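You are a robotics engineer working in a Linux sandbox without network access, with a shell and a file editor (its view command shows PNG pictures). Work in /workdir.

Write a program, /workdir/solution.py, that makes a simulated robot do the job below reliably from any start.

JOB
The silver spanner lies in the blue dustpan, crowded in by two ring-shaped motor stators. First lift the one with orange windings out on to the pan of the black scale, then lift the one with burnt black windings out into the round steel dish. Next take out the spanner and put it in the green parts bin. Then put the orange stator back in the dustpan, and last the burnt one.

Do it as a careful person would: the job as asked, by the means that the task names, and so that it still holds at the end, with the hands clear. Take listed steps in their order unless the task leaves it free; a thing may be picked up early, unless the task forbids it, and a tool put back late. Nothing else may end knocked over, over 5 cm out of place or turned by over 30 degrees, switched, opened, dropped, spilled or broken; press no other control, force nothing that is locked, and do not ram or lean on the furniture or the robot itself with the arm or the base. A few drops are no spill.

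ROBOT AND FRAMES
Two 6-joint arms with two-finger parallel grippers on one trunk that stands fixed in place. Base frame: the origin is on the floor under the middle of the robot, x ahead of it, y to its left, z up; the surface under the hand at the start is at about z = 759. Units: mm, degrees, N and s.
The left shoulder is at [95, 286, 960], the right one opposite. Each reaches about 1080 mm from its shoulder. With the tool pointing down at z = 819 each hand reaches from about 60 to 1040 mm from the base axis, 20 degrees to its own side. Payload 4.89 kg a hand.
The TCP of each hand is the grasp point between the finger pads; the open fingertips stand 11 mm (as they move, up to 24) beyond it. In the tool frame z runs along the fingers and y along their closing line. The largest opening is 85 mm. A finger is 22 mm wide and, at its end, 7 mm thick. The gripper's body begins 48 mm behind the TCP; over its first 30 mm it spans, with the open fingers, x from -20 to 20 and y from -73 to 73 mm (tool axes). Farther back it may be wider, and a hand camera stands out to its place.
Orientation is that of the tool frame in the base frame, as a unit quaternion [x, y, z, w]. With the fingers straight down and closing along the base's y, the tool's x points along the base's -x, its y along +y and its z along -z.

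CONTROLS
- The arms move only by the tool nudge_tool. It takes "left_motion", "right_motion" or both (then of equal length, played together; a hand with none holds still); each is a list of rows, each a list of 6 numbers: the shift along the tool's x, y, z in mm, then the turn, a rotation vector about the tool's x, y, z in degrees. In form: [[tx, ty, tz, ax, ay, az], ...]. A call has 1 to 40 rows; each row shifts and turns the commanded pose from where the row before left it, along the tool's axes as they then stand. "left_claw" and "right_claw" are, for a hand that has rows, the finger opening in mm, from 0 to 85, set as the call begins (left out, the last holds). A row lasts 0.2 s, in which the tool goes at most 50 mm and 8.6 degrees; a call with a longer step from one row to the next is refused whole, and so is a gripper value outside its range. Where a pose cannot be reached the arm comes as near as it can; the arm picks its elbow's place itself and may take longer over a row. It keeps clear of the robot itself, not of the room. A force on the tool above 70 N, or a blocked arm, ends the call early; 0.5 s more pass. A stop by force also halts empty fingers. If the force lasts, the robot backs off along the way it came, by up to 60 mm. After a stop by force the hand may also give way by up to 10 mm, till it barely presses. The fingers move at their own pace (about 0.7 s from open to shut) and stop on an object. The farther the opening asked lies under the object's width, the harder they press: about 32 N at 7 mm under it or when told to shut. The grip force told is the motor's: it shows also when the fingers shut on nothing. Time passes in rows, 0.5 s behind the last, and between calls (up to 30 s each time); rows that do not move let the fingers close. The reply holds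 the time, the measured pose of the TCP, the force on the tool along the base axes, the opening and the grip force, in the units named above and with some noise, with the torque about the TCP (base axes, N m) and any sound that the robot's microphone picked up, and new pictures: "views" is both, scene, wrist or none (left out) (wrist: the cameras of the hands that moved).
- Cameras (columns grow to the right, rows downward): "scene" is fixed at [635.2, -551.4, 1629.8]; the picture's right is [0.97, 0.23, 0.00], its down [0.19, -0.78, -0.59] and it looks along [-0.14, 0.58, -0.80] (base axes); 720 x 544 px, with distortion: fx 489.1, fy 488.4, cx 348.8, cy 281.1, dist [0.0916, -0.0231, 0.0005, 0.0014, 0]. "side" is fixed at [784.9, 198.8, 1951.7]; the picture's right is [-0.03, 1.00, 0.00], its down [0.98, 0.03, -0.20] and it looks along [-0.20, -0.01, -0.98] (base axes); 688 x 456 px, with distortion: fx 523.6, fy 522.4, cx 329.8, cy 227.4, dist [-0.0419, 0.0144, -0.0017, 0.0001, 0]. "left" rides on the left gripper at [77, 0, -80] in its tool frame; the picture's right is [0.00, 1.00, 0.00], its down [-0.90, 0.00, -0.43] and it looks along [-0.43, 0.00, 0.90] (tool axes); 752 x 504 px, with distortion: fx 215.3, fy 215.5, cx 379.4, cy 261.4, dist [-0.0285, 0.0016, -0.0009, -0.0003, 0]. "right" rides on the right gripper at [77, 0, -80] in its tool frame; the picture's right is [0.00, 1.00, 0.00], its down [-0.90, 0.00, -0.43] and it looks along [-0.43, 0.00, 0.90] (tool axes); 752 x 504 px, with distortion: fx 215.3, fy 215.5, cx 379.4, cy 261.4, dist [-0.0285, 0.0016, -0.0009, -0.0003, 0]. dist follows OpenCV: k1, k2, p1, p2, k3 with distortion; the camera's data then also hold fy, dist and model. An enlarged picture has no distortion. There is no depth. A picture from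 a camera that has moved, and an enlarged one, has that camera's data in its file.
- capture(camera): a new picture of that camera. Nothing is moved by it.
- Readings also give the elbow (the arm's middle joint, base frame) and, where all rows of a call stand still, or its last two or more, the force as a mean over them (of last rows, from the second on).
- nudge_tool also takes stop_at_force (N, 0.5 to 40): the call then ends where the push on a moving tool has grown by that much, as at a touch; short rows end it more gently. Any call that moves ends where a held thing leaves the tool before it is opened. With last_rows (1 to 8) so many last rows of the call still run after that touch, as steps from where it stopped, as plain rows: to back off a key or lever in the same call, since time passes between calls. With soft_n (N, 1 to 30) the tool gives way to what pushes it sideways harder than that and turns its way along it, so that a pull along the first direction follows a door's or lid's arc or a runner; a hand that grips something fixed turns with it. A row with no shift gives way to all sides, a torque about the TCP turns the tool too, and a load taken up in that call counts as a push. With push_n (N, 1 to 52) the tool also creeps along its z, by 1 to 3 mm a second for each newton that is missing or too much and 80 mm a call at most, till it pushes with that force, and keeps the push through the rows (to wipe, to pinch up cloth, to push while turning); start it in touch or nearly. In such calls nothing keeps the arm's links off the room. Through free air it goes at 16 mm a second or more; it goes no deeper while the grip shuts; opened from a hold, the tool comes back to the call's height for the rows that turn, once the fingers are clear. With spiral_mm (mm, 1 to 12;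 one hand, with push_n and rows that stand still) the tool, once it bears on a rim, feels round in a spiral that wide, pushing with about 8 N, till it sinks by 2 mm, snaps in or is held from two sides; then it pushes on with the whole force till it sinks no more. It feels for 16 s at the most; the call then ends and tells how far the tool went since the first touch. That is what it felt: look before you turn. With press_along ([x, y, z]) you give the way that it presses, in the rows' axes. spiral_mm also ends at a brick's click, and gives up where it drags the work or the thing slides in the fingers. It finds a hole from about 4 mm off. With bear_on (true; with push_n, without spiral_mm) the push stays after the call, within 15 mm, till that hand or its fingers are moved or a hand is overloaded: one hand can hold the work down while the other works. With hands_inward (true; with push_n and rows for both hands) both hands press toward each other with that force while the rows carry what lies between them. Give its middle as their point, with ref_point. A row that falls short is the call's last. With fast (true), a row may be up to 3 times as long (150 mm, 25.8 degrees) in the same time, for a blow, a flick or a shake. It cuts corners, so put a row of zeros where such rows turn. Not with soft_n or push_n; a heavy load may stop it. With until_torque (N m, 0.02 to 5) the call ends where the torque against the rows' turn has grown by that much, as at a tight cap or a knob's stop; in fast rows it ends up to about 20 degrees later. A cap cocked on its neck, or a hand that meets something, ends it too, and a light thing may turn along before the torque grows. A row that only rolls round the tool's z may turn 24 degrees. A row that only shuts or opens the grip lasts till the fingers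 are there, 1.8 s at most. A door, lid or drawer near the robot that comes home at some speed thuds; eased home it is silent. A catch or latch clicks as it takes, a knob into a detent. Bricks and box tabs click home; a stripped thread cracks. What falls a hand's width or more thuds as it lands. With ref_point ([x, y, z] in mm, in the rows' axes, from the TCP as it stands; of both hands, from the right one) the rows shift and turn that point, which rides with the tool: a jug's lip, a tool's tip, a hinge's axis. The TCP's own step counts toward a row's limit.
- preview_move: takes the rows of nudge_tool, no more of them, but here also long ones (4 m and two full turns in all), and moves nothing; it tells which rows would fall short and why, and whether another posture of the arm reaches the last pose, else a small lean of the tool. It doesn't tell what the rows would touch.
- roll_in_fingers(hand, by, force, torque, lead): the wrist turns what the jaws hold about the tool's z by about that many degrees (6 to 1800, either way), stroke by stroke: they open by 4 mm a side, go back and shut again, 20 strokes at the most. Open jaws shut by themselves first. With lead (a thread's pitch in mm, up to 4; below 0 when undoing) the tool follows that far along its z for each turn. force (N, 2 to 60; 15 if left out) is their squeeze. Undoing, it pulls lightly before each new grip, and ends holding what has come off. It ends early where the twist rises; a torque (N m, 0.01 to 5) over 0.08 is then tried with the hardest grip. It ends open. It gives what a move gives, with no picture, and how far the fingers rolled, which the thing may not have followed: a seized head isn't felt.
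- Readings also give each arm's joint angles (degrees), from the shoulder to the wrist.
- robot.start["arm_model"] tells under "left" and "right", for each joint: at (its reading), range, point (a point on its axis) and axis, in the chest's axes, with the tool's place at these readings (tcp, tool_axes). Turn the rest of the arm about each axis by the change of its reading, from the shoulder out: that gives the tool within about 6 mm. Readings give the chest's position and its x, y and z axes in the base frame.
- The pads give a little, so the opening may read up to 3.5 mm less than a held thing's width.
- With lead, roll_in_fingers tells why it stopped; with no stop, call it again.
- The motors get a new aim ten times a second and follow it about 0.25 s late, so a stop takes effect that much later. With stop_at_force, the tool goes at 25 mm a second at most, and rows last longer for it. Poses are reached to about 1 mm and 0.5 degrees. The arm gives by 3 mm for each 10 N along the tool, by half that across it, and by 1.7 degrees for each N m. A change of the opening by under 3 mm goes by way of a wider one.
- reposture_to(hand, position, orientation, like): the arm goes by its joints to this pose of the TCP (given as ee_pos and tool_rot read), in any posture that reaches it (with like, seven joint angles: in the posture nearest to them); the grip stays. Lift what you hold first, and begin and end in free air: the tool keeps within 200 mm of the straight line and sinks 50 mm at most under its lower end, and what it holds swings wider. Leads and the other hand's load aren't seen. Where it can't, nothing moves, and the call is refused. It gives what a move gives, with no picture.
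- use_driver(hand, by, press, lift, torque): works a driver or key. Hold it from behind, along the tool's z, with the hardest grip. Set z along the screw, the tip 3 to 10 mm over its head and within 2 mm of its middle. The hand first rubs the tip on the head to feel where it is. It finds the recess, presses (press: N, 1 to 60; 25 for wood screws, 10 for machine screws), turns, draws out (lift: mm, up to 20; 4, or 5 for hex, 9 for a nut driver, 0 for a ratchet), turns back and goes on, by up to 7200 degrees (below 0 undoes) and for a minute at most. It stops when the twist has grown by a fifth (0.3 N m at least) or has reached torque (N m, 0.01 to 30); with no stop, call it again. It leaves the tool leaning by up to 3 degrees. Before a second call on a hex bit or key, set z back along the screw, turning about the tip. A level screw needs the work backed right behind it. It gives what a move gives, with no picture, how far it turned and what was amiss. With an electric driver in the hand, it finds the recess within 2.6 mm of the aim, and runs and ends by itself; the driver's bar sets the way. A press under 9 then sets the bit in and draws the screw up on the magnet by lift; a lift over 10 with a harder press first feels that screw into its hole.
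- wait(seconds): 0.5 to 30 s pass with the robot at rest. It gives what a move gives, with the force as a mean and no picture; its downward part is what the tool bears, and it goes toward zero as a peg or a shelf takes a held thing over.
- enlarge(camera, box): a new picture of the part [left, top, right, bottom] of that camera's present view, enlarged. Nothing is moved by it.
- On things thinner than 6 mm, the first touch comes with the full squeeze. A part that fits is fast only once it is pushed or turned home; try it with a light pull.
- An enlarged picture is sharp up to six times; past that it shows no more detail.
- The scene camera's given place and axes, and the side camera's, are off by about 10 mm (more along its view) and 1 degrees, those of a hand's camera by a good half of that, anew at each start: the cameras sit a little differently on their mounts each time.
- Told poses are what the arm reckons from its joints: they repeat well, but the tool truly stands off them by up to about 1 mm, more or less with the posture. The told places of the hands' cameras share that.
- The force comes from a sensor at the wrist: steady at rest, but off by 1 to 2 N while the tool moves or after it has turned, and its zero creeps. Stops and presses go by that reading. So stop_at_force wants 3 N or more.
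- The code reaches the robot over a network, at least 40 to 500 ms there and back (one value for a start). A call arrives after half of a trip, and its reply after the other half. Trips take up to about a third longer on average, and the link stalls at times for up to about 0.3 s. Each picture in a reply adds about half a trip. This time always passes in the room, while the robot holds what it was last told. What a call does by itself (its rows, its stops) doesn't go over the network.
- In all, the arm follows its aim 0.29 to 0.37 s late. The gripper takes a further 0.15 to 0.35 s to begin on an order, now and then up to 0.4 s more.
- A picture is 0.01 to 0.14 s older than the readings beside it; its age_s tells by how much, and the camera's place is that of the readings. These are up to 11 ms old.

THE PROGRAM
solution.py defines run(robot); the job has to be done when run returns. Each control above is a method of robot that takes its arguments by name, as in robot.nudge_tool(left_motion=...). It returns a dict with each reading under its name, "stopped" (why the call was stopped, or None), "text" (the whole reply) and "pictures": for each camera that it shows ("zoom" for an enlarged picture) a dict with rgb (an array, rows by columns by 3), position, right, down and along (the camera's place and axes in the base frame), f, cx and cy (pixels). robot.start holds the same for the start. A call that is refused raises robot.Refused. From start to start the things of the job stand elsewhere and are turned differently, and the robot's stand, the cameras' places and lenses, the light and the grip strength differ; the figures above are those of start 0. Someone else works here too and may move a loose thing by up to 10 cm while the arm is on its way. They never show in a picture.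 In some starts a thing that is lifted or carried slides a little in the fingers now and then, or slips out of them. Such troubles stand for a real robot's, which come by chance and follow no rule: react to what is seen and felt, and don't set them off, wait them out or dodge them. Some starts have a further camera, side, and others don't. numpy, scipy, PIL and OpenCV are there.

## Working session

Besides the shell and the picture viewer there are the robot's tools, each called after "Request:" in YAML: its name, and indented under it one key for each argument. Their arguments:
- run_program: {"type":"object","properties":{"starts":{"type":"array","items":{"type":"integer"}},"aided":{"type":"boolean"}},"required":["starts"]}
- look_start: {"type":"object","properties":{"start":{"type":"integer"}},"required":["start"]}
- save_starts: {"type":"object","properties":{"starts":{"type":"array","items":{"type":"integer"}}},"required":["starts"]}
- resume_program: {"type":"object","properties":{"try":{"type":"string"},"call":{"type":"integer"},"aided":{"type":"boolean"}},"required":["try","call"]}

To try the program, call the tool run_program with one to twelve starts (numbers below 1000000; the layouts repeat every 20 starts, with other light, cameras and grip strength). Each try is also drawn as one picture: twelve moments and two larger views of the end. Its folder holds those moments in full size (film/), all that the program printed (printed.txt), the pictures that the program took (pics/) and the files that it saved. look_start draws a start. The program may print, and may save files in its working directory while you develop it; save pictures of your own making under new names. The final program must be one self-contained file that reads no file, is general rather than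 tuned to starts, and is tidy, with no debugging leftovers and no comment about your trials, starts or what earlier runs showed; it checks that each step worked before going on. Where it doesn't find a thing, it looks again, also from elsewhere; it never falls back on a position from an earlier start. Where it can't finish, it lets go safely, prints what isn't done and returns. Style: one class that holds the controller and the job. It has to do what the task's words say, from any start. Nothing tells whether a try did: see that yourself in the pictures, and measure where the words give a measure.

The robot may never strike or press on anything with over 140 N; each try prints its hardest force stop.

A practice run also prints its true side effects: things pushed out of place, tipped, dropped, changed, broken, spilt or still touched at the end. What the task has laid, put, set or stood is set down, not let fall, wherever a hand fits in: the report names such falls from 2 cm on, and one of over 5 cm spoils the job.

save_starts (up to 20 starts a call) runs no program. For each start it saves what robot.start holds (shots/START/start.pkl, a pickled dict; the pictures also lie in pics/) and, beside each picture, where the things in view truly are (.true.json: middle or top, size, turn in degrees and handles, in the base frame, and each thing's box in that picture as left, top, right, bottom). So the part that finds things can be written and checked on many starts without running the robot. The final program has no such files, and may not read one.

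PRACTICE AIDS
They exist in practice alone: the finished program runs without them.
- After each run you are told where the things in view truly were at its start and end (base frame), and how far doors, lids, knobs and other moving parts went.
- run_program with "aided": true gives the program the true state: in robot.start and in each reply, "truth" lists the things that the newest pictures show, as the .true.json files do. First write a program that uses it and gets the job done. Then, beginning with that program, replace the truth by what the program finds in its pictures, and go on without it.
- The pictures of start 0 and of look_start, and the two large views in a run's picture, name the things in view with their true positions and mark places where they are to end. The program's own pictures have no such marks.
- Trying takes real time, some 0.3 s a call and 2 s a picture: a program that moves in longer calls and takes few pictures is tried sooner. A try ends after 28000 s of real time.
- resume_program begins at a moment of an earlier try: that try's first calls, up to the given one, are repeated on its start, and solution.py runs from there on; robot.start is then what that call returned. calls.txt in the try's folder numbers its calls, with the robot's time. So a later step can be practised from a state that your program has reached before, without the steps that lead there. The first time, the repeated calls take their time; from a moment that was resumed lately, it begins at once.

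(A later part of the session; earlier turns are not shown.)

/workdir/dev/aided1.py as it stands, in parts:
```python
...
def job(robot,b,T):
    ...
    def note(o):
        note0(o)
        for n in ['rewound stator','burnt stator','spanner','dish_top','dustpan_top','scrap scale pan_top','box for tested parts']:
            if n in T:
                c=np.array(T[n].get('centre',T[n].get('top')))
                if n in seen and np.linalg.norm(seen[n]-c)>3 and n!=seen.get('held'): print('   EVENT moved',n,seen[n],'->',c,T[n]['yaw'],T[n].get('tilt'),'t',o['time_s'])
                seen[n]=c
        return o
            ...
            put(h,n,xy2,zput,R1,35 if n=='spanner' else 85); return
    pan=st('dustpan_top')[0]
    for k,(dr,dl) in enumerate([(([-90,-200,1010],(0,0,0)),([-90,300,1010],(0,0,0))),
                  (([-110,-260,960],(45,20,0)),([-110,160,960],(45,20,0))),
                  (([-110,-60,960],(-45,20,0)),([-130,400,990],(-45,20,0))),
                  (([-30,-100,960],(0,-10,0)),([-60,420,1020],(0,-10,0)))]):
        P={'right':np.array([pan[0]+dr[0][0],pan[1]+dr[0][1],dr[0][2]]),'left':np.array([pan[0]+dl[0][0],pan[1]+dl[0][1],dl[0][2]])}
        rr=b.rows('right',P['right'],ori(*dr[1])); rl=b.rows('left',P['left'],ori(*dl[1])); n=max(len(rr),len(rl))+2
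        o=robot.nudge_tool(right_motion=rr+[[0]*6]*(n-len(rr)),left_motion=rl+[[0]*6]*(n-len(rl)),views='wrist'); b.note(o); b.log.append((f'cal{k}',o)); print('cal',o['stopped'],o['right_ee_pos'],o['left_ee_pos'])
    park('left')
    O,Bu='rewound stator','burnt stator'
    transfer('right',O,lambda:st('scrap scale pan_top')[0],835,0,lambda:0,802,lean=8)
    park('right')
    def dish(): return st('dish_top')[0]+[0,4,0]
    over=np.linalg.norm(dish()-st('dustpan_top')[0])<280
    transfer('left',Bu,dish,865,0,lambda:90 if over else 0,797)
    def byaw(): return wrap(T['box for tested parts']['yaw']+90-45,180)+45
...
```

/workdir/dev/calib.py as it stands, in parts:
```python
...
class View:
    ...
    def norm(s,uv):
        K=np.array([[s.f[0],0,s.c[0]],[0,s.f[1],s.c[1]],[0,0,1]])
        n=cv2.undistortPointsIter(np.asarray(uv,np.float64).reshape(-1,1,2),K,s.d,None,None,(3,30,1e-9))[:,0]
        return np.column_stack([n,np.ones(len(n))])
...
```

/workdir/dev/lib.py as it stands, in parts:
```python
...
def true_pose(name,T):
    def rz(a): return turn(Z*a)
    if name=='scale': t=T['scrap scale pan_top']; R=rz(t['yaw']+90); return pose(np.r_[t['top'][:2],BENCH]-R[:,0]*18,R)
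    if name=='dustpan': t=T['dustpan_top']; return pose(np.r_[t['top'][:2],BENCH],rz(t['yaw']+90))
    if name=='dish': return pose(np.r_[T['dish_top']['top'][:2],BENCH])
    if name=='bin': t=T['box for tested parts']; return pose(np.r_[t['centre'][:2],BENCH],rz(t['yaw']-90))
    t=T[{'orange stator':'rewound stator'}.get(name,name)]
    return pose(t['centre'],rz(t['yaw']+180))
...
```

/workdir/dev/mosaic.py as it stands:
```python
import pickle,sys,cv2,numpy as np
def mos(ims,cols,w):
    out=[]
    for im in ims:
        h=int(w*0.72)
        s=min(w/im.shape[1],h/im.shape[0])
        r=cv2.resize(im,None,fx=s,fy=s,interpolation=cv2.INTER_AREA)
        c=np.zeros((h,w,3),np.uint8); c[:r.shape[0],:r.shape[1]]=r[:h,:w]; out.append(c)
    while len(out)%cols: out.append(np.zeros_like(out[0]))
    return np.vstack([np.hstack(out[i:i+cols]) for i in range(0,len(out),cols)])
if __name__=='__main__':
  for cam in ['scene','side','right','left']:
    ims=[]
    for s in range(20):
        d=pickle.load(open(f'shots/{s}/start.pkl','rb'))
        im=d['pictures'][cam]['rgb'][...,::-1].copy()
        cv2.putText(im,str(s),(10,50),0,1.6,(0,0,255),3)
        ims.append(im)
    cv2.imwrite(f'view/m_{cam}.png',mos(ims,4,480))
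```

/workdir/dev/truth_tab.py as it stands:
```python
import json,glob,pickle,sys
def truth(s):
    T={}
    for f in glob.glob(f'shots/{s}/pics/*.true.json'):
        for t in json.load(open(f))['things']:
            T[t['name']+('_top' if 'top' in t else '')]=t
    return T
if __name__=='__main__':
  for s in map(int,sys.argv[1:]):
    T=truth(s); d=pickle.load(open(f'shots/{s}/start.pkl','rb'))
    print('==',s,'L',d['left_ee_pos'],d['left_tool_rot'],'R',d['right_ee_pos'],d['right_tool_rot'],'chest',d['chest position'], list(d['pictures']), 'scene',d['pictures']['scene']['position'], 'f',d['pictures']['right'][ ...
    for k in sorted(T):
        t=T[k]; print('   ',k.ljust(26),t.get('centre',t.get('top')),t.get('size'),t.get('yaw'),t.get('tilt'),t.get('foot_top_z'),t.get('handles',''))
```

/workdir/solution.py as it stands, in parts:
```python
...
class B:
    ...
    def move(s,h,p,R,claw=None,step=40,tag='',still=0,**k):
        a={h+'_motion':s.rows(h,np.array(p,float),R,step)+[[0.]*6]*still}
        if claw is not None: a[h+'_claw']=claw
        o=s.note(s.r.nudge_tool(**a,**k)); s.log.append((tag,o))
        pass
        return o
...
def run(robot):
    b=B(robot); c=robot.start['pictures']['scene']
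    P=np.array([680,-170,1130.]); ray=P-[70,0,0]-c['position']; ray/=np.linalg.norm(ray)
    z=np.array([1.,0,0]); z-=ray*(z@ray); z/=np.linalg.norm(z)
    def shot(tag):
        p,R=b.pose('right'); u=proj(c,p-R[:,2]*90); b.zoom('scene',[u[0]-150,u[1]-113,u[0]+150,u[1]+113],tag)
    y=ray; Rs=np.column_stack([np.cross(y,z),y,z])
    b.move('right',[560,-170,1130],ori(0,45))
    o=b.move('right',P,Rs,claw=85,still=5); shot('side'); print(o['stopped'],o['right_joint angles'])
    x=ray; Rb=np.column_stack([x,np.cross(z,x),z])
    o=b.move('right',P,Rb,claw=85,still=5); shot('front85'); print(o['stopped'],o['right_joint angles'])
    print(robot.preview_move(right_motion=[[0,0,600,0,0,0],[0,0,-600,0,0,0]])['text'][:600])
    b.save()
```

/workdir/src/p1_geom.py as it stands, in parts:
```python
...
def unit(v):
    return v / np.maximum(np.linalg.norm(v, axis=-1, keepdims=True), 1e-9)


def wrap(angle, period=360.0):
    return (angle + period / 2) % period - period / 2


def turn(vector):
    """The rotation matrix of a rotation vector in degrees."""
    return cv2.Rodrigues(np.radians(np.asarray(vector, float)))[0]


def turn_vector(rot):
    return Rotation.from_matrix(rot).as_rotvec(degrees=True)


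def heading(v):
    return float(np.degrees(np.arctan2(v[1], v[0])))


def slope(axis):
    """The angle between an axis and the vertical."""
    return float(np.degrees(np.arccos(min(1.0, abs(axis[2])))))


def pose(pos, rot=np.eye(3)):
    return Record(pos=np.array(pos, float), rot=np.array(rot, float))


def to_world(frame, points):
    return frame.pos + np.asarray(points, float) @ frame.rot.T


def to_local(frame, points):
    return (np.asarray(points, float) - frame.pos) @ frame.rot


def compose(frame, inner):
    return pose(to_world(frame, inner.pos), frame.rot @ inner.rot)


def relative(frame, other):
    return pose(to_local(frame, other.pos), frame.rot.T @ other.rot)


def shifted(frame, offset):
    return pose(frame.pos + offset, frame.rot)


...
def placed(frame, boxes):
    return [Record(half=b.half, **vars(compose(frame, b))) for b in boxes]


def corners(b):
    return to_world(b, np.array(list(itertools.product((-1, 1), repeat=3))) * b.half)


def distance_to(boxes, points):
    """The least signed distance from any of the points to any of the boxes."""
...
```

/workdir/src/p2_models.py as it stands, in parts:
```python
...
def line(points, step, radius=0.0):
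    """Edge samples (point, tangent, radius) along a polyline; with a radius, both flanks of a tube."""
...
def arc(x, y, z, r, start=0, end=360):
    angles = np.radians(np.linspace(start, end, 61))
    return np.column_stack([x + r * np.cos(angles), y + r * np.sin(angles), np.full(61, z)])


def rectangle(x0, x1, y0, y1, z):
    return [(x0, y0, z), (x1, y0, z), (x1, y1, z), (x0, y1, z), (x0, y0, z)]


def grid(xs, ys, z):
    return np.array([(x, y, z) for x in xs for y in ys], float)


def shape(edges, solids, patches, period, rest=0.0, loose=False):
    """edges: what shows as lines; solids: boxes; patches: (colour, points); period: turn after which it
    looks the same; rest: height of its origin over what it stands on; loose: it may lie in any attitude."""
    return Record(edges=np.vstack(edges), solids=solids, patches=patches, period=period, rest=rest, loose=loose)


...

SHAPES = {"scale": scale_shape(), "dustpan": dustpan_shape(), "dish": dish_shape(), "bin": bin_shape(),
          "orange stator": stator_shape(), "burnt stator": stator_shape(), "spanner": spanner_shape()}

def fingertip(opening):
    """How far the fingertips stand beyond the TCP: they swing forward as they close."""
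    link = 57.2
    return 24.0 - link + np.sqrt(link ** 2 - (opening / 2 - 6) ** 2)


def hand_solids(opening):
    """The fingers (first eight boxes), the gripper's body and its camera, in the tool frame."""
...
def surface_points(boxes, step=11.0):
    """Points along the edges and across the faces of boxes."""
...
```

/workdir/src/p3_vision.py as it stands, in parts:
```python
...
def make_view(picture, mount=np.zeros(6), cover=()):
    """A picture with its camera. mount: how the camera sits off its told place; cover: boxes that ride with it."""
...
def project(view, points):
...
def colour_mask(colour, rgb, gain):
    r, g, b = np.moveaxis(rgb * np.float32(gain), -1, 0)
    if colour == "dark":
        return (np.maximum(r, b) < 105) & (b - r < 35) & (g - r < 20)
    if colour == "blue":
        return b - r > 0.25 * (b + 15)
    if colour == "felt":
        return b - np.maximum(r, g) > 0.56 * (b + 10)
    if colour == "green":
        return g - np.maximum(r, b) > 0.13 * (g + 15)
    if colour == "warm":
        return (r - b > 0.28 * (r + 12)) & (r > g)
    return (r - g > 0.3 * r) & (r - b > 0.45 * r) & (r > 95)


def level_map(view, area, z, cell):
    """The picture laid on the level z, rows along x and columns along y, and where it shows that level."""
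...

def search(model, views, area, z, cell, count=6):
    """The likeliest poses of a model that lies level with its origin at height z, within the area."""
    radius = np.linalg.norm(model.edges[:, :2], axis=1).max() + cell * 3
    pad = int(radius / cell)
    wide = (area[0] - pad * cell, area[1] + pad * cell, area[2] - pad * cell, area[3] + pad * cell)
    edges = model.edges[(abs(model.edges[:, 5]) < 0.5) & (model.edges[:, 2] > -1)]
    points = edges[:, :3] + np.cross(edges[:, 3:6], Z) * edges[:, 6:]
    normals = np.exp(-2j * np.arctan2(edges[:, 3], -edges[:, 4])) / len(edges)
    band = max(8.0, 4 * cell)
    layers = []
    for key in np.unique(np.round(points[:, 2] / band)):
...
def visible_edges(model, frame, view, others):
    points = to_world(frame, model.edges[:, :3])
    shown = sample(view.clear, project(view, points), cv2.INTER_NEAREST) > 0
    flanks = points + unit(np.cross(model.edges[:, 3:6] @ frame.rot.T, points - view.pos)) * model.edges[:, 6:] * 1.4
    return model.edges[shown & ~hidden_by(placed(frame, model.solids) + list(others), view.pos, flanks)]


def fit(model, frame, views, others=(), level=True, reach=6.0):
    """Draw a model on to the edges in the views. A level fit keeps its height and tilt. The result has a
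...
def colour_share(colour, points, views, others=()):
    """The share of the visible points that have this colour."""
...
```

View /workdir/view/a.png

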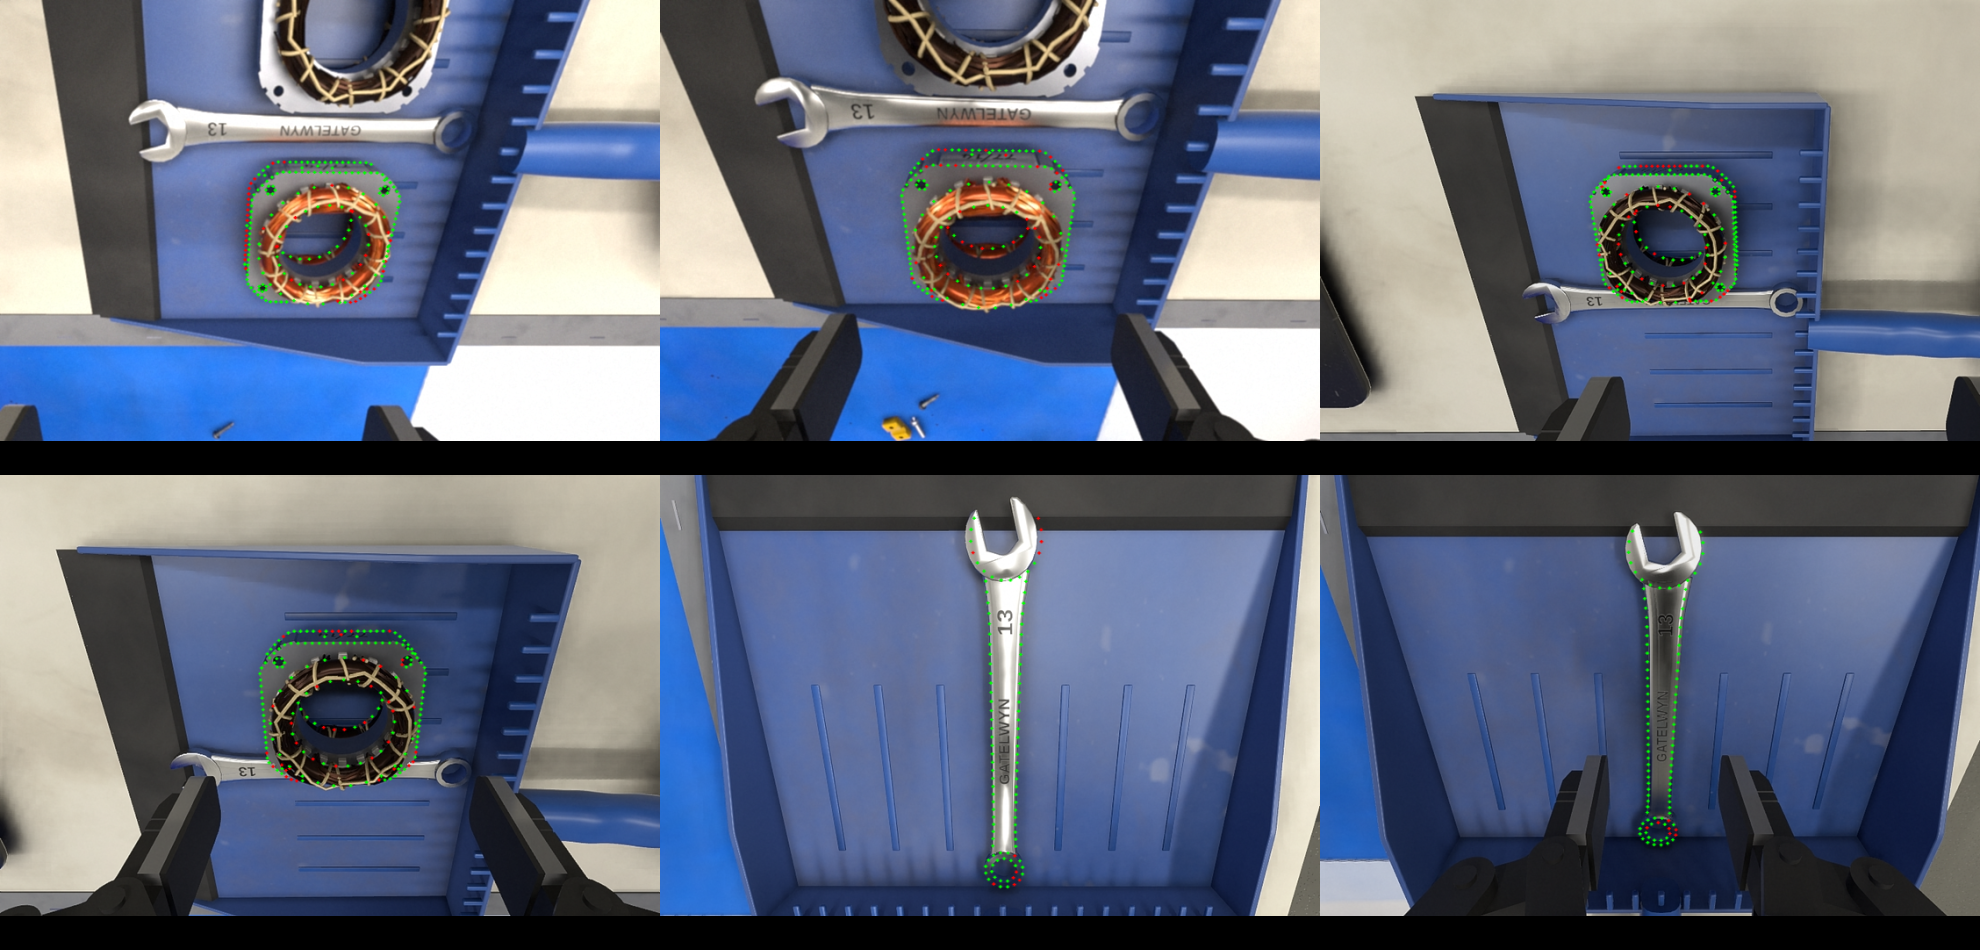

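```bash
cd /workdir && grep -rn -i -E "preview|fall short|reach" runs/002_start0/printed.txt runs/005_start0/printed.txt runs/006_start0/printed.txt | cut -c1-700 | head; python - <<'E'
import pickle
L=pickle.load(open('runs/004_start7/log.pkl','rb'))
for t,o in L:
    if t in('down','set','touch','shut','near'): print(t,o['right_ee_pos'],o['right_joint angles'],o['left_ee_pos'],o['left_joint angles'],(o['stopped'] or '')[-150:])
am=L[0][1]['arm_model']['right']
for j in am['joints'] if 'joints' in am else am: print(j if 'joints' in am else (j,am[j]))
E
```

```text
runs/006_start0/printed.txt:3:right hand would fall short: row 1, 2 (row 1: joint 3 at its end (1 is at the shoulder); short by 189.0 mm and 0.0 degrees; another posture of the arm reaches the last pose)
near [801.6, 103.9, 856.0] [27.8, 64.5, 0.0, 34.3, 106.0, 93.8, 27.5] [480.0, 520.2, 1080.4] [-31.4, -10.4, 0.0, 108.5, 97.9, 90.2, -31.0] 
down [801.7, 103.5, 785.7] [27.8, 67.9, 0.0, 37.9, 113.0, 93.8, 27.5] [480.0, 520.1, 1080.5] [-31.4, -10.4, 0.0, 108.5, 97.9, 90.2, -31.0] 
shut [801.8, 103.8, 786.2] [27.8, 68.0, 0.0, 37.6, 112.7, 93.8, 27.5] [480.0, 520.1, 1080.5] [-31.4, -10.4, 0.0, 108.5, 97.9, 90.2, -31.0] 
set [740.7, -195.8, 812.7] [7.8, 39.4, 0.0, 90.2, 137.7, 91.0, 7.7] [480.2, 520.0, 1080.4] [-31.4, -10.4, 0.0, 108.5, 97.9, 90.2, -31.0] row 6 (right hand): the force on the tool changed by as much as was asked; the commanded pose now lies on the row's line, as far along as the tool got
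near [480.6, -429.9, 1080.1] [-20.0, -12.2, 0.0, 110.0, 97.9, 89.9, -20.0] [702.5, 104.0, 856.6] [15.4, 38.2, 0.0, 81.8, 120.3, 90.1, 15.3] 
down [480.6, -429.8, 1080.2] [-19.9, -12.2, 0.0, 110.0, 97.9, 89.9, -20.0] [702.1, 104.3, 786.9] [15.4, 43.4, 0.0, 84.3, 127.8, 90.0, 15.4] 
shut [480.6, -429.8, 1080.2] [-19.9, -12.2, 0.0, 110.0, 97.9, 89.9, -20.0] [702.1, 104.4, 787.1] [15.4, 43.4, 0.0, 84.3, 127.8, 90.1, 15.5] 
set [480.7, -429.8, 1080.1] [-19.9, -12.2, 0.0, 110.0, 97.9, 89.9, -20.0] [773.9, 424.4, 797.5] [-11.1, 42.4, 0.0, 84.2, 126.5, 90.3, -11.1] row 10 (left hand): the force on the tool changed by as much as was asked; the commanded pose now lies on the row's line, as far along as the tool got
near [480.6, -430.0, 1080.1] [-20.0, -12.2, 0.0, 110.0, 97.9, 89.9, -20.0] [752.2, 94.0, 838.0] [15.1, 45.5, 0.0, 71.4, 117.1, 89.9, 105.3] 
touch [480.6, -429.8, 1080.1] [-19.9, -12.2, 0.0, 110.0, 97.9, 89.9, -20.0] [752.2, 94.2, 785.5] [15.1, 49.2, 0.0, 73.2, 122.6, 89.8, 105.3]  row 9 (left hand): the force on the tool changed by as much as was asked; the commanded pose now lies on the row's line, as far along as the tool got
shut [480.6, -429.8, 1080.2] [-19.9, -12.2, 0.0, 110.0, 97.9, 89.9, -20.0] [752.2, 94.0, 788.5] [15.2, 48.9, 0.0, 73.4, 122.7, 90.3, 104.9] 
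near [480.5, -430.0, 1080.2] [-20.0, -12.2, 0.0, 110.0, 97.9, 89.9, -20.0] [752.8, 93.3, 837.7] [15.2, 45.7, 0.0, 71.1, 116.8, 90.0, 105.4] 
touch [480.5, -429.9, 1080.2] [-19.9, -12.2, 0.0, 110.0, 97.9, 89.9, -20.0] [753.3, 94.3, 785.6] [15.1, 49.4, 0.0, 72.8, 122.1, 90.0, 104.8]  row 9 (left hand): the force on the tool changed by as much as was asked; the commanded pose now lies on the row's line, as far along as the tool got
shut [480.5, -429.8, 1080.2] [-19.9, -12.2, 0.0, 110.0, 97.9, 89.9, -20.0] [753.3, 94.1, 788.5] [15.2, 49.1, 0.0, 72.9, 122.2, 90.4, 105.5] 
near [480.6, -430.0, 1080.2] [-19.9, -12.2, 0.0, 110.0, 97.9, 89.9, -20.0] [753.8, 92.2, 836.8] [15.2, 46.0, 0.0, 70.7, 116.6, 90.0, 107.2] 
touch [480.6, -429.8, 1080.2] [-19.9, -12.2, 0.0, 110.0, 97.9, 89.9, -20.0] [754.7, 91.5, 785.5] [15.3, 49.7, 0.0, 72.2, 121.8, 90.0, 107.3]  row 9 (left hand): the force on the tool changed by as much as was asked; the commanded pose now lies on the row's line, as far along as the tool got
shut [480.6, -429.8, 1080.2] [-19.9, -12.2, 0.0, 110.0, 97.9, 89.9, -20.0] [754.5, 91.4, 788.6] [15.3, 49.5, 0.0, 72.1, 121.5, 90.0, 107.8] 
set [480.6, -429.8, 1080.2] [-19.9, -12.2, 0.0, 110.0, 97.9, 89.9, -20.0] [721.6, 665.8, 787.5] [-31.4, 42.2, 0.0, 86.8, 129.6, 89.9, -8.3] row 10 (left hand): the force on the tool changed by as much as was asked; the commanded pose now lies on the row's line, as far along as the tool got
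near [739.3, -196.0, 870.3] [7.8, 34.7, 0.0, 88.2, 130.7, 91.0, 7.5] [481.0, 520.0, 1080.4] [-31.4, -10.3, 0.0, 108.4, 97.9, 90.0, -31.2] 
down [739.0, -196.5, 800.8] [7.8, 40.3, 0.0, 90.7, 138.8, 91.1, 7.6] [481.0, 519.9, 1080.5] [-31.4, -10.3, 0.0, 108.4, 97.9, 90.0, -31.2] 
shut [738.9, -196.6, 800.9] [7.7, 40.3, 0.0, 90.8, 139.0, 91.0, 7.4] [481.1, 519.9, 1080.4] [-31.4, -10.3, 0.0, 108.4, 97.9, 90.0, -31.2] 
set [802.2, 103.9, 787.1] [27.7, 68.0, 0.0, 37.4, 112.4, 93.6, 27.2] [481.2, 520.0, 1080.4] [-31.4, -10.3, 0.0, 108.4, 97.9, 90.0, -31.2] ow 11 (right hand): the force on the tool changed by as much as was asked; the commanded pose now lies on the row's line, as far along as the tool got
near [479.9, -429.3, 1079.1] [-19.9, -12.2, 0.0, 110.2, 97.9, 90.0, -20.0] [775.3, 423.2, 866.1] [-11.1, 37.4, 0.0, 81.6, 119.3, 89.8, -11.5] 
down [479.8, -429.5, 1079.1] [-19.9, -12.2, 0.0, 110.2, 97.9, 90.0, -20.0] [773.3, 423.0, 797.8] [-11.0, 42.4, 0.0, 84.3, 126.6, 90.1, -10.9] 
shut [479.7, -429.5, 1079.1] [-19.9, -12.2, 0.0, 110.2, 97.9, 90.0, -20.0] [773.4, 423.1, 798.0] [-11.0, 42.4, 0.0, 84.3, 126.6, 90.1, -10.9] 
set [479.8, -429.4, 1079.0] [-19.9, -12.2, 0.0, 110.2, 97.9, 90.0, -20.0] [702.5, 104.2, 787.7] [15.4, 43.4, 0.0, 84.1, 127.5, 89.9, 15.7] row 10 (left hand): the force on the tool changed by as much as was asked; the commanded pose now lies on the row's line, as far along as the tool got
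('at', [17.43, 8.23, 0.0, 88.14, 96.38, 89.99, 17.6])
('range', [[-170.0, 170.0], [-95.0, 112.0], [0.0, 0.0], [2.0, 164.0], [-66.0, 273.0], [-170.0, 170.0], [-175.0, 175.0]])
('point', [[60.0, -420.0, 0.0], [18.7, -288.3, 0.0], [18.7, -288.3, 0.0], [115.9, -395.1, 420.6], [487.6, -278.4, 377.1], [449.6, -157.3, 377.1], [545.0, -127.3, 277.1]])
('axis', [[0.0, 0.0, 1.0], [-0.2995, 0.9541, 0.0], [0.0, 0.0, 0.0], [-0.2995, 0.9541, 0.0], [0.2995, -0.9541, 0.0], [-0.9541, -0.2995, -0.0001], [0.0001, 0.0002, -1.0]])
('slides', [False, False, False, False, False, False, False])
('tcp', [545.0, -127.3, 135.1])
('tool_axes', [[-1.0, 0.0031, -0.0001], [0.0031, 1.0, 0.0002], [0.0001, 0.0002, -1.0]])
```

```bash
cd /workdir && python - <<'E'
import pickle,numpy as np
L=pickle.load(open('runs/004_start7/log.pkl','rb'))
last=None
for t,o in L:
    if 'right_ee_pos' in o: last=o
    if t.startswith('A rew'):
        p=o['pictures']['zoom']; print({k:v for k,v in p.items() if k!='rgb'}, last['right_ee_pos'],last['right_tool_rot']); break
for s in (1,2,6,9,13,19):
  for t,o in pickle.load(open(f'runs/004_start{s}/log.pkl','rb')):
    if t in('shut','lift') and o['left_width']<20: print(s,t,o['left_moment'],o.get('left_mean force'))
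print({k:v for k,v in L[0][1]['pictures']['right'].items() if k!='rgb'})
E
cat > src/p4_calib.py <<'E'


def match_patches(first, second, window):
    """Cells of two grey maps (each with its mask) that show the same detail: rows of (i, j, i, j)."""
    half, pairs = 8, []
    mask = first[1] & second[1]
    spots = cv2.goodFeaturesToTrack(first[0], 250, 0.01, 6, mask=mask, blockSize=7)
    for j, i in [] if spots is None else spots[:, 0].astype(int):
        span = half + window
        if min(i, j, mask.shape[0] - 1 - i, mask.shape[1] - 1 - j) < span:
            continue
        likeness = cv2.matchTemplate(second[0][i - span:i + span + 1, j - span:j + span + 1],
                                     first[0][i - half:i + half + 1, j - half:j + half + 1], cv2.TM_CCOEFF_NORMED)
        a, b = np.unravel_index(likeness.argmax(), likeness.shape)
        if likeness[a, b] < 0.8 or min(a, b) == 0 or max(a, b) == 2 * window:
            continue
        top = likeness[a - 1:a + 2, b - 1:b + 2]
        twist = (top[2, 2] + top[0, 0] - top[2, 0] - top[0, 2]) / 4
        bend = np.array([[top[2, 1] + top[0, 1] - 2 * top[1, 1], twist], [twist, top[1, 2] + top[1, 0] - 2 * top[1, 1]]])
        if np.linalg.eigvalsh(bend)[1] < -0.01:
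            fine = np.linalg.solve(bend, [(top[2, 1] - top[0, 1]) / 2, (top[1, 2] - top[1, 0]) / 2])
            pairs.append((i, j, i + a - window - fine[0], j + b - window - fine[1]))
    return np.array(pairs).reshape(-1, 4)


def remounted(view, mount):
    return Record(**{**vars(view), **vars(compose(view.told, pose(mount[:3], turn(mount[3:]))))})


def calibrate(views, area):
    """How a hand's camera sits off its told place, and how many details bear that out: with the right
    answer, the lines of sight to one detail from two poses of the hand meet."""
    z, cell, mount = BENCH + 20, 1.5, np.zeros(6)

    def sight_lines(view, cells):
        return to_local(view, np.column_stack([area[0] + cells[:, 0] * cell, area[2] + cells[:, 1] * cell, np.full(len(cells), z)]))

    def gaps(trial):
        eyes = [remounted(view, trial) for view in views]
        return np.concatenate([unit(np.cross(first @ eyes[a].rot.T, second @ eyes[b].rot.T)) @ (eyes[b].pos - eyes[a].pos)
                               for a, b, first, second in pairs])

    for window, tolerances in ((22, (4, 1.5)), (14, (1.5, 0.6))):
        views = [remounted(view, mount) for view in views]
        maps = [(cv2.GaussianBlur(cv2.cvtColor(rgb, cv2.COLOR_RGB2GRAY).astype(np.float32), (0, 0), 0.8),
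                 cv2.erode(clear, np.ones((17, 17), np.uint8))) for rgb, clear in (level_map(view, area, z, cell) for view in views)]
        pairs = []
        for a, b in itertools.combinations(range(len(views)), 2):
            cells = match_patches(maps[a], maps[b], window)
            pairs.append((a, b, sight_lines(views[a], cells[:, :2]), sight_lines(views[b], cells[:, 2:])))
        for tolerance in tolerances:
            mount = least_squares(lambda trial: np.r_[gaps(trial), trial / [20, 20, 20, 2, 2, 2]], mount,
                                  loss="cauchy", f_scale=tolerance).x
    return mount, int((abs(gaps(mount)) < 0.8).sum())
E
cat > /tmp/t6.py <<'E'
import sys; sys.path.insert(0,'dev')
from lib import *
for s in (1,2,4,6,7,9,13,19):
    D=pickle.load(open(f'/tmp/old{s}.pkl','rb')); c=true_pose('dustpan',D[0][3]).pos
    for h in('right',):
        V=[make_view(v[0],cover=v[2]) for t,hh,v,_ in D if hh==h and (t.startswith('cal') or t=='start')]
        t0=time.time(); m,n=calibrate(V,(c[0]-220,c[0]+330,c[1]-480,c[1]+480)); print(s,h,m,n,[v[1] for t,hh,v,_ in D if hh==h][0],round(time.time()-t0,1))
E
python /tmp/t6.py
```

```text
{'position': array([ 704.8,   44. , 1004.4]), 'right': array([-3.e-04,  1.e+00, -1.e-04]), 'down': array([8.332e-01, 3.000e-04, 5.531e-01]), 'along': array([ 0.5531, -0.    , -0.8332]), 'f': 521.4, 'cx': 236.0, 'cy': 344.3, 'age_s': 0.025} [792.2, 43.8, 936.4] [0.0, 0.998, 0.0, 0.071]
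1 shut [-0.13, -0.01, -0.02] [0.29, 0.61, -1.08]
1 lift [-0.02, 0.01, -0.01] [0.01, 0.06, -1.41]
2 shut [0.09, 0.0, 0.02] [-0.06, -0.15, 0.09]
2 lift [0.02, 0.01, -0.03] [-0.18, -0.12, -1.36]
6 shut [0.02, -0.06, -0.02] [-0.12, -0.08, 0.15]
6 lift [0.01, 0.0, -0.01] [-0.07, -0.03, -0.57]
9 shut [0.31, 0.04, 0.0] [0.33, -0.77, -0.67]
9 lift [0.05, -0.03, -0.02] [0.13, -0.23, -1.72]
13 shut [0.04, 0.06, 0.0] [0.55, 0.14, 0.13]
13 lift [0.06, 0.04, -0.02] [0.19, -0.02, -1.05]
19 shut [0.01, 0.01, 0.0] [0.01, -0.18, -0.15]
19 lift [0.0, 0.01, -0.01] [0.04, -0.04, -0.97]
{'position': array([ 468.3, -126.9, 1174.8]), 'right': array([3.3e-03, 1.0e+00, 9.0e-04]), 'down': array([ 0.9032, -0.0034,  0.4292]), 'along': array([ 4.292e-01, -6.000e-04, -9.032e-01]), 'f': 215.3, 'cx': 379.4, 'cy': 261.4, 'fy': 215.5, 'dist': array([-0.0285,  0.0016, -0.0009, -0.0003,  0.    ]), 'model': 'radial', 'age_s': 0.032}
1 right [ 0.1  -5.11 -5.79  0.1   0.6  -0.23] 345 [ 0.08 -5.28 -6.04  0.11  0.62 -0.24] 1.1
2 right [ 8.23 -1.78  4.09 -0.19 -0.25  0.47] 347 [ 8.06 -1.87  4.17 -0.19 -0.23  0.42] 0.7
4 right [ -3.01  -2.13 -18.03  -0.64   0.23   0.06] 422 [ -2.52  -1.13 -18.67  -0.49   0.21   0.32] 0.7
6 right [ 1.61 -5.98 -2.88 -0.64 -0.08 -0.29] 362 [ 1.47 -6.23 -2.08 -0.65 -0.07 -0.43] 0.6
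7 right [ 2.27 -1.86  5.42 -0.28  0.18 -0.29] 300 [ 2.52 -2.03  5.41 -0.3   0.14 -0.3 ] 0.6
9 right [ 0.66  6.63 -0.85 -0.55  0.35 -0.01] 290 [ 0.63  6.71 -0.95 -0.55  0.38  0.07] 0.6
13 right [ -6.3    3.68 -14.16  -0.14   0.81  -0.14] 372 [ -6.32   3.9  -13.71  -0.1    0.82  -0.14] 0.7
19 right [ -3.86  -3.29 -13.34  -0.7    0.37  -0.32] 260 [ -3.82  -3.34 -13.31  -0.69   0.36  -0.33] 0.5
```

```bash
cd /workdir && python - <<'E'
s=open('src/p2_models.py').read()
a=s.index('def shape(edges'); b=s.index('SHAPES = {')
s=s[:a]+'''def holder(edges, solids, patches, period, cell, middle, room, seat_turn):
    """A thing that stands on the bench and takes others in. edges: what shows as lines; solids: boxes, the
    floor first; patches: (colour, points); period: the turn after which it looks the same; cell: the grain at
    which to search for it; middle, room: where a thing's middle is in it, and by how much it may be off in x
    and y; seat_turn: a thing may be set in it turned by any multiple of this."""
    return Record(edges=np.vstack(edges), solids=solids, patches=patches, period=period, cell=cell, loose=False, rest=0.0,
                  middle=np.array(middle, float), room=np.array(room, float), seat_turn=seat_turn)


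def part(edges, solids, patches, period, rest, width, opening):
    """A thing to be carried, which may lie in any attitude. rest: the height of its origin over what it lies
    on; width: across the faces that are gripped; opening: of the fingers around it."""
    return Record(edges=np.vstack(edges), solids=solids, patches=patches, period=period, cell=2.0, loose=True, rest=rest,
                  width=width, opening=opening)


def scale_shape():
    """x points away from the display."""
    outline = np.vstack([arc(88 * sx, 63 * sy, 18, 22, a, a + 90)
                         for sx, sy, a in ((1, 1, 0), (-1, 1, 90), (-1, -1, 180), (1, -1, 270))])
    return holder([line(np.vstack([outline, outline[:1]]), 7), line(rectangle(-98, -73, -30, 30, 18), 4)],
                  [box((-110, 110), (-85, 85), (0, 18))], [("dark", grid(range(-55, 100, 25), range(-70, 71, 28), 18))],
                  period=360, cell=4.0, middle=(18, 0, 18), room=(28, 28), seat_turn=90)


def dustpan_shape():
    """y points along the handle; the origin is the middle of the floor."""
    edges = [line([(-122, 83, 48), (122, 83, 48)], 7), line([(-120, -133, 1), (120, -133, 1)], 7),
             line([(-120, -89, 3), (120, -89, 3)], 7), line([(0, 95, 42), (0, 200, 52)], 7, 11.5)]
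    solids = [box((-122, 122), (-133, 83), (0, 3)), box((-123, 123), (74, 84), (0, 48)),
              box((-13, 13), (84, 150), (0, 60)), box((-13, 13), (150, 210), (0, 64))]
    for side in (-1, 1):
        edges.append(line([(122 * side, 83, 48), (122 * side, 31, 48), (121 * side, -125, 4)], 7))
        solids += [box((119 * side, 123 * side), (y0, y1), (0, top))
                   for y0, y1, top in ((0, 83, 48), (-45, 0, 37), (-90, -45, 24), (-125, -90, 12))]
    blue = np.vstack([grid(range(-100, 101, 40), (-70, -50, 55), 3), grid((0,), range(100, 200, 10), 48)])
    return holder(edges, solids, [("blue", blue), ("dark", grid(range(-100, 101, 20), (-110,), 1))],
                  period=360, cell=5.0, middle=(0, 0, 3), room=(85, 46), seat_turn=90)


def dish_shape():
    solids = [box((-45, 45), (-45, 45), (0, 13.5))]
    for spoke in (turn(Z * angle) for angle in range(0, 360, 20)):
        solids += [box((68, 75), (-13, 13), (28, 42), spoke), box((62, 72), (-12, 12), (0, 28), spoke)]
    return holder([line(arc(0, 0, 41, 73.7), 5), line(arc(0, 0, 14, 62), 7)], solids, [],
                  period=0, cell=3.0, middle=(0, 0, 13.5), room=(28, 28), seat_turn=15)


def bin_shape():
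    """x points to the low, open end."""
    edges = [line([(115, -74, 124), (-116, -74, 124), (-116, 74, 124), (115, 74, 124)], 8),
             line(rectangle(-113, 113, -69, 69, 2), 10), line([(118, -70, 62), (118, 70, 62)], 10)]
    solids = [box((-113, 113), (-69, 69), (0, 3)), box((-117, -110), (-75, 75), (0, 125)), box((111, 119), (-72, 72), (0, 62))]
    for side in (-1, 1):
        edges += [line([(113 * end, 69 * side, 0), (116 * end, 74 * side, 124)], 10) for end in (-1, 1)]
        solids += [box((-117, 117), (68 * side, 73 * side), (0, 70)), box((-117, 117), (71 * side, 75 * side), (70, 125))]
    return holder(edges, solids, [("green", grid(range(-90, 91, 36), (-45, 0, 45), 58))],
                  period=360, cell=5.0, middle=(0, 0, 3), room=(95, 64), seat_turn=180)


def stator_shape():
    """A square stack with a ring of windings on either face; z runs through the bore."""
    edges, solids = [], []
    for quarter in (turn(Z * angle) for angle in (0, 90, 180, 270)):
        for z in (9, -9):
            rim = np.vstack([(36.4, -24, z), arc(0, 0, z, 43.6, 33.4, 56.6)])
            edges += [line(rim @ quarter.T, 3), line(arc(27.6, 27.6, z, 2.2) @ quarter.T, 2.5)]
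        solids += [box((22, 36.5), (-27, 27), (-9, 9), quarter), box((22, 43), (-9, 9), (-9, 9), quarter @ turn(Z * 45))]
    solids += [box((23, 31), (-12, 12), (-23, 23), turn(Z * angle)) for angle in range(0, 360, 45)]
    edges += [line(arc(0, 0, z, 27.7), 7, 4.6) for z in (16.5, -16.5)]
    return part(edges, solids, [("warm", arc(0, 0, 16.5, 27.7)[::2])], period=90, rest=23.4, width=73.0, opening=85.0)


def spanner_shape():
    """x points from the jaw to the ring."""
    edges = [line(arc(76, 0, 1, 10.3), 2.5), line(arc(76, 0, 1, 6.8), 2.5), line(arc(-73, 0, 1, 14.7, -125, 125), 2.5)]
    for side in (-1, 1):
        edges.append(line([(x, half * side, 1) for x, half in ((-60, 8.8), (-45, 7.2), (-9, 6.5), (48, 5.6), (64, 6.2))], 5))
    solids = [box((-60, 66), (-7, 7), (-2, 2)), box((-87, -60), (-14, 14), (-3, 1)), box((66, 87), (-10, 10), (-4, 1))]
    return part(edges, solids, [], period=360, rest=5.0, width=13.6, opening=27.0)


'''+s[b:]
open('src/p2_models.py','w').write(s)
s=open('src/p3_vision.py').read()
s=s.replace('''    if colour == "felt":
        return b - np.maximum(r, g) > 0.56 * (b + 10)
''','')
s=s.replace('''def search(model, views, area, z, cell, count=6):
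    """The likeliest poses of a model that lies level with its origin at height z, within the area."""
''','''def search(model, views, area, z, count=4):
    """The likeliest poses of a model that lies level with its origin at height z, within the area."""
    cell = model.cell
''')
open('src/p3_vision.py','w').write(s)
E
cat > src/p5_job.py <<'E'


# ---------------------------------------------------------------- paths

def hand_turned(facing=0.0, lean=0.0):
    """Fingers down, the hand camera looking along the heading `facing`, and the fingers leaning that way."""
    return turn(Z * facing) @ turn(-Y * lean) @ FINGERS_DOWN


def facing_of(tool):
    return wrap(heading(tool.rot[:, 1]) - 90)


def way_out(tool):
    """The steepest direction in which the fingers slide off what is between them."""
    return unit(Z - tool.rot[2, 1] * tool.rot[:, 1])


def at_height(frame, z):
    return pose([frame.pos[0], frame.pos[1], z], frame.rot)


def around(point, reach_x, reach_y=None):
    return (point[0] - reach_x, point[0] + reach_x, point[1] - (reach_y or reach_x), point[1] + (reach_y or reach_x))


def trace(start, goals, step, swing=7.0):
    """Poses from the start through the goals, a step and a swing apart at most. The hand never turns through its back."""
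    poses = []
    for goal in goals:
        first, last = facing_of(start), facing_of(goal)
        base = turn(-Z * first) @ start.rot
        tilt = turn_vector(turn(-Z * last) @ goal.rot @ base.T)
        count = int(np.ceil(max(np.linalg.norm(goal.pos - start.pos) / step, (abs(last - first) + np.linalg.norm(tilt)) / swing) - 1e-3))
        poses += [pose(start.pos + (goal.pos - start.pos) * t, turn(Z * (first + (last - first) * t)) @ turn(tilt * t) @ base)
                  for t in np.arange(1, count + 1) / max(count, 1)]
        start = goal
    return poses


def rows_through(start, poses):
    steps = [relative(before, after) for before, after in zip([start] + poses, poses)]
    return [[float(value) for value in (*step.pos, *turn_vector(step.rot))] for step in steps]


def height_map(boxes, margin, cell=4.0):
    """A function that gives, for points, the height of the tallest box within the margin of each."""
    origin, heights = np.array([200.0, -1000.0]), np.full((int(1000 / cell), int(2200 / cell)), BENCH, np.float32)
    for points in sorted(map(corners, boxes), key=lambda points: points[:, 2].max()):
        cells = np.round((points[:, :2] - origin) / cell).astype(np.int32)
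        cv2.fillConvexPoly(heights, cv2.convexHull(cells[:, ::-1].copy()), float(points[:, 2].max()))
    heights = cv2.dilate(heights, cv2.getStructuringElement(cv2.MORPH_ELLIPSE, (2 * round(margin / cell) + 1,) * 2))
    return lambda points: heights[tuple(np.clip(np.round((points[:, :2] - origin) / cell), 0, np.array(heights.shape) - 1).astype(int).T)]


# ---------------------------------------------------------------- the controller and the job

class SpannerJob:
    STEPS = (("orange stator", "scale"), ("burnt stator", "dish"), ("spanner", "bin"),
             ("orange stator", "dustpan"), ("burnt stator", "dustpan"))
    SIDES = {"right": -1, "left": 1}
    ATTEMPTS = 10
    CRUISE = BENCH + 190      # an empty hand passes over everything at this height
    HOVER = 70                # the last look before a grasp is from this far above it
    WRIST = 242               # from the TCP back to the wrist
    EASY_STRETCH = 785        # from the shoulder to the wrist, with the elbow well bent
    FULL_STRETCH = 820
    AMPLE = 10                # more clearance than this is no better
    FAIR, GOOD = 0.42, 0.55   # qualities of a fit: enough to believe it, and enough to seek no better

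    def __init__(self, robot):
        self.robot = robot
        self.state = dict(robot.start)
        self.mounts = {hand: np.zeros(6) for hand in self.SIDES}
        self.hand = None            # the hand at work; the other one is parked
        self.load = None            # what it holds: its name, its pose in the tool frame and where it was picked
        self.things = {}            # name: pose as last seen
        self.unsure = set(SHAPES)   # things that want a close look before they are relied on
        self.homes = {}             # where the stators lay in the dustpan's frame
        self.front = self.back = None   # between these x the bench is known to be there and the air above it free

    # ------------------------------------------------------------ moving

    def tool(self):
        return pose(self.state[self.hand + "_ee_pos"], Rotation.from_quat(self.state[self.hand + "_tool_rot"]).as_matrix())

    def width(self):
        return float(np.clip(self.state[self.hand + "_width"], 0, 85))

    def move(self, goals, step=42.0, opening=None, rest=0, **options):
        """Go through the goals, then stand still for `rest` rows. False if the move was stopped on the way."""
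        rows = rows_through(self.tool(), trace(self.tool(), goals, step)) + [[0.0] * 6] * rest
        if opening is not None:
            options[self.hand + "_claw"] = float(opening)
        for first in range(0, len(rows), 40):
            self.state.update(self.robot.nudge_tool(**{self.hand + "_motion": rows[first:first + 40]}, **options))
            if self.state["stopped"]:
                return False
        return True

    def arrived(self, goal):
        off = relative(goal, self.tool())
        return np.linalg.norm(off.pos) < 4 and np.linalg.norm(turn_vector(off.rot)) < 3

    def can_follow(self, goals):
        rows = rows_through(self.tool(), trace(self.tool(), goals, 300, 60))
        return "would fall short" not in self.robot.preview_move(**{self.hand + "_motion": rows})["text"]

    def stretch(self, hand, tool):
        """How far the arm has to stretch for a pose."""
        shoulder = np.add(self.robot.start["chest position"], self.robot.start["arm_model"][hand]["point"][0])
        arm = tool.pos - self.WRIST * tool.rot[:, 2] - shoulder
        return float(np.hypot(np.hypot(arm[0], arm[1]) - 100, arm[2]))

    def nearer_hand(self, points):
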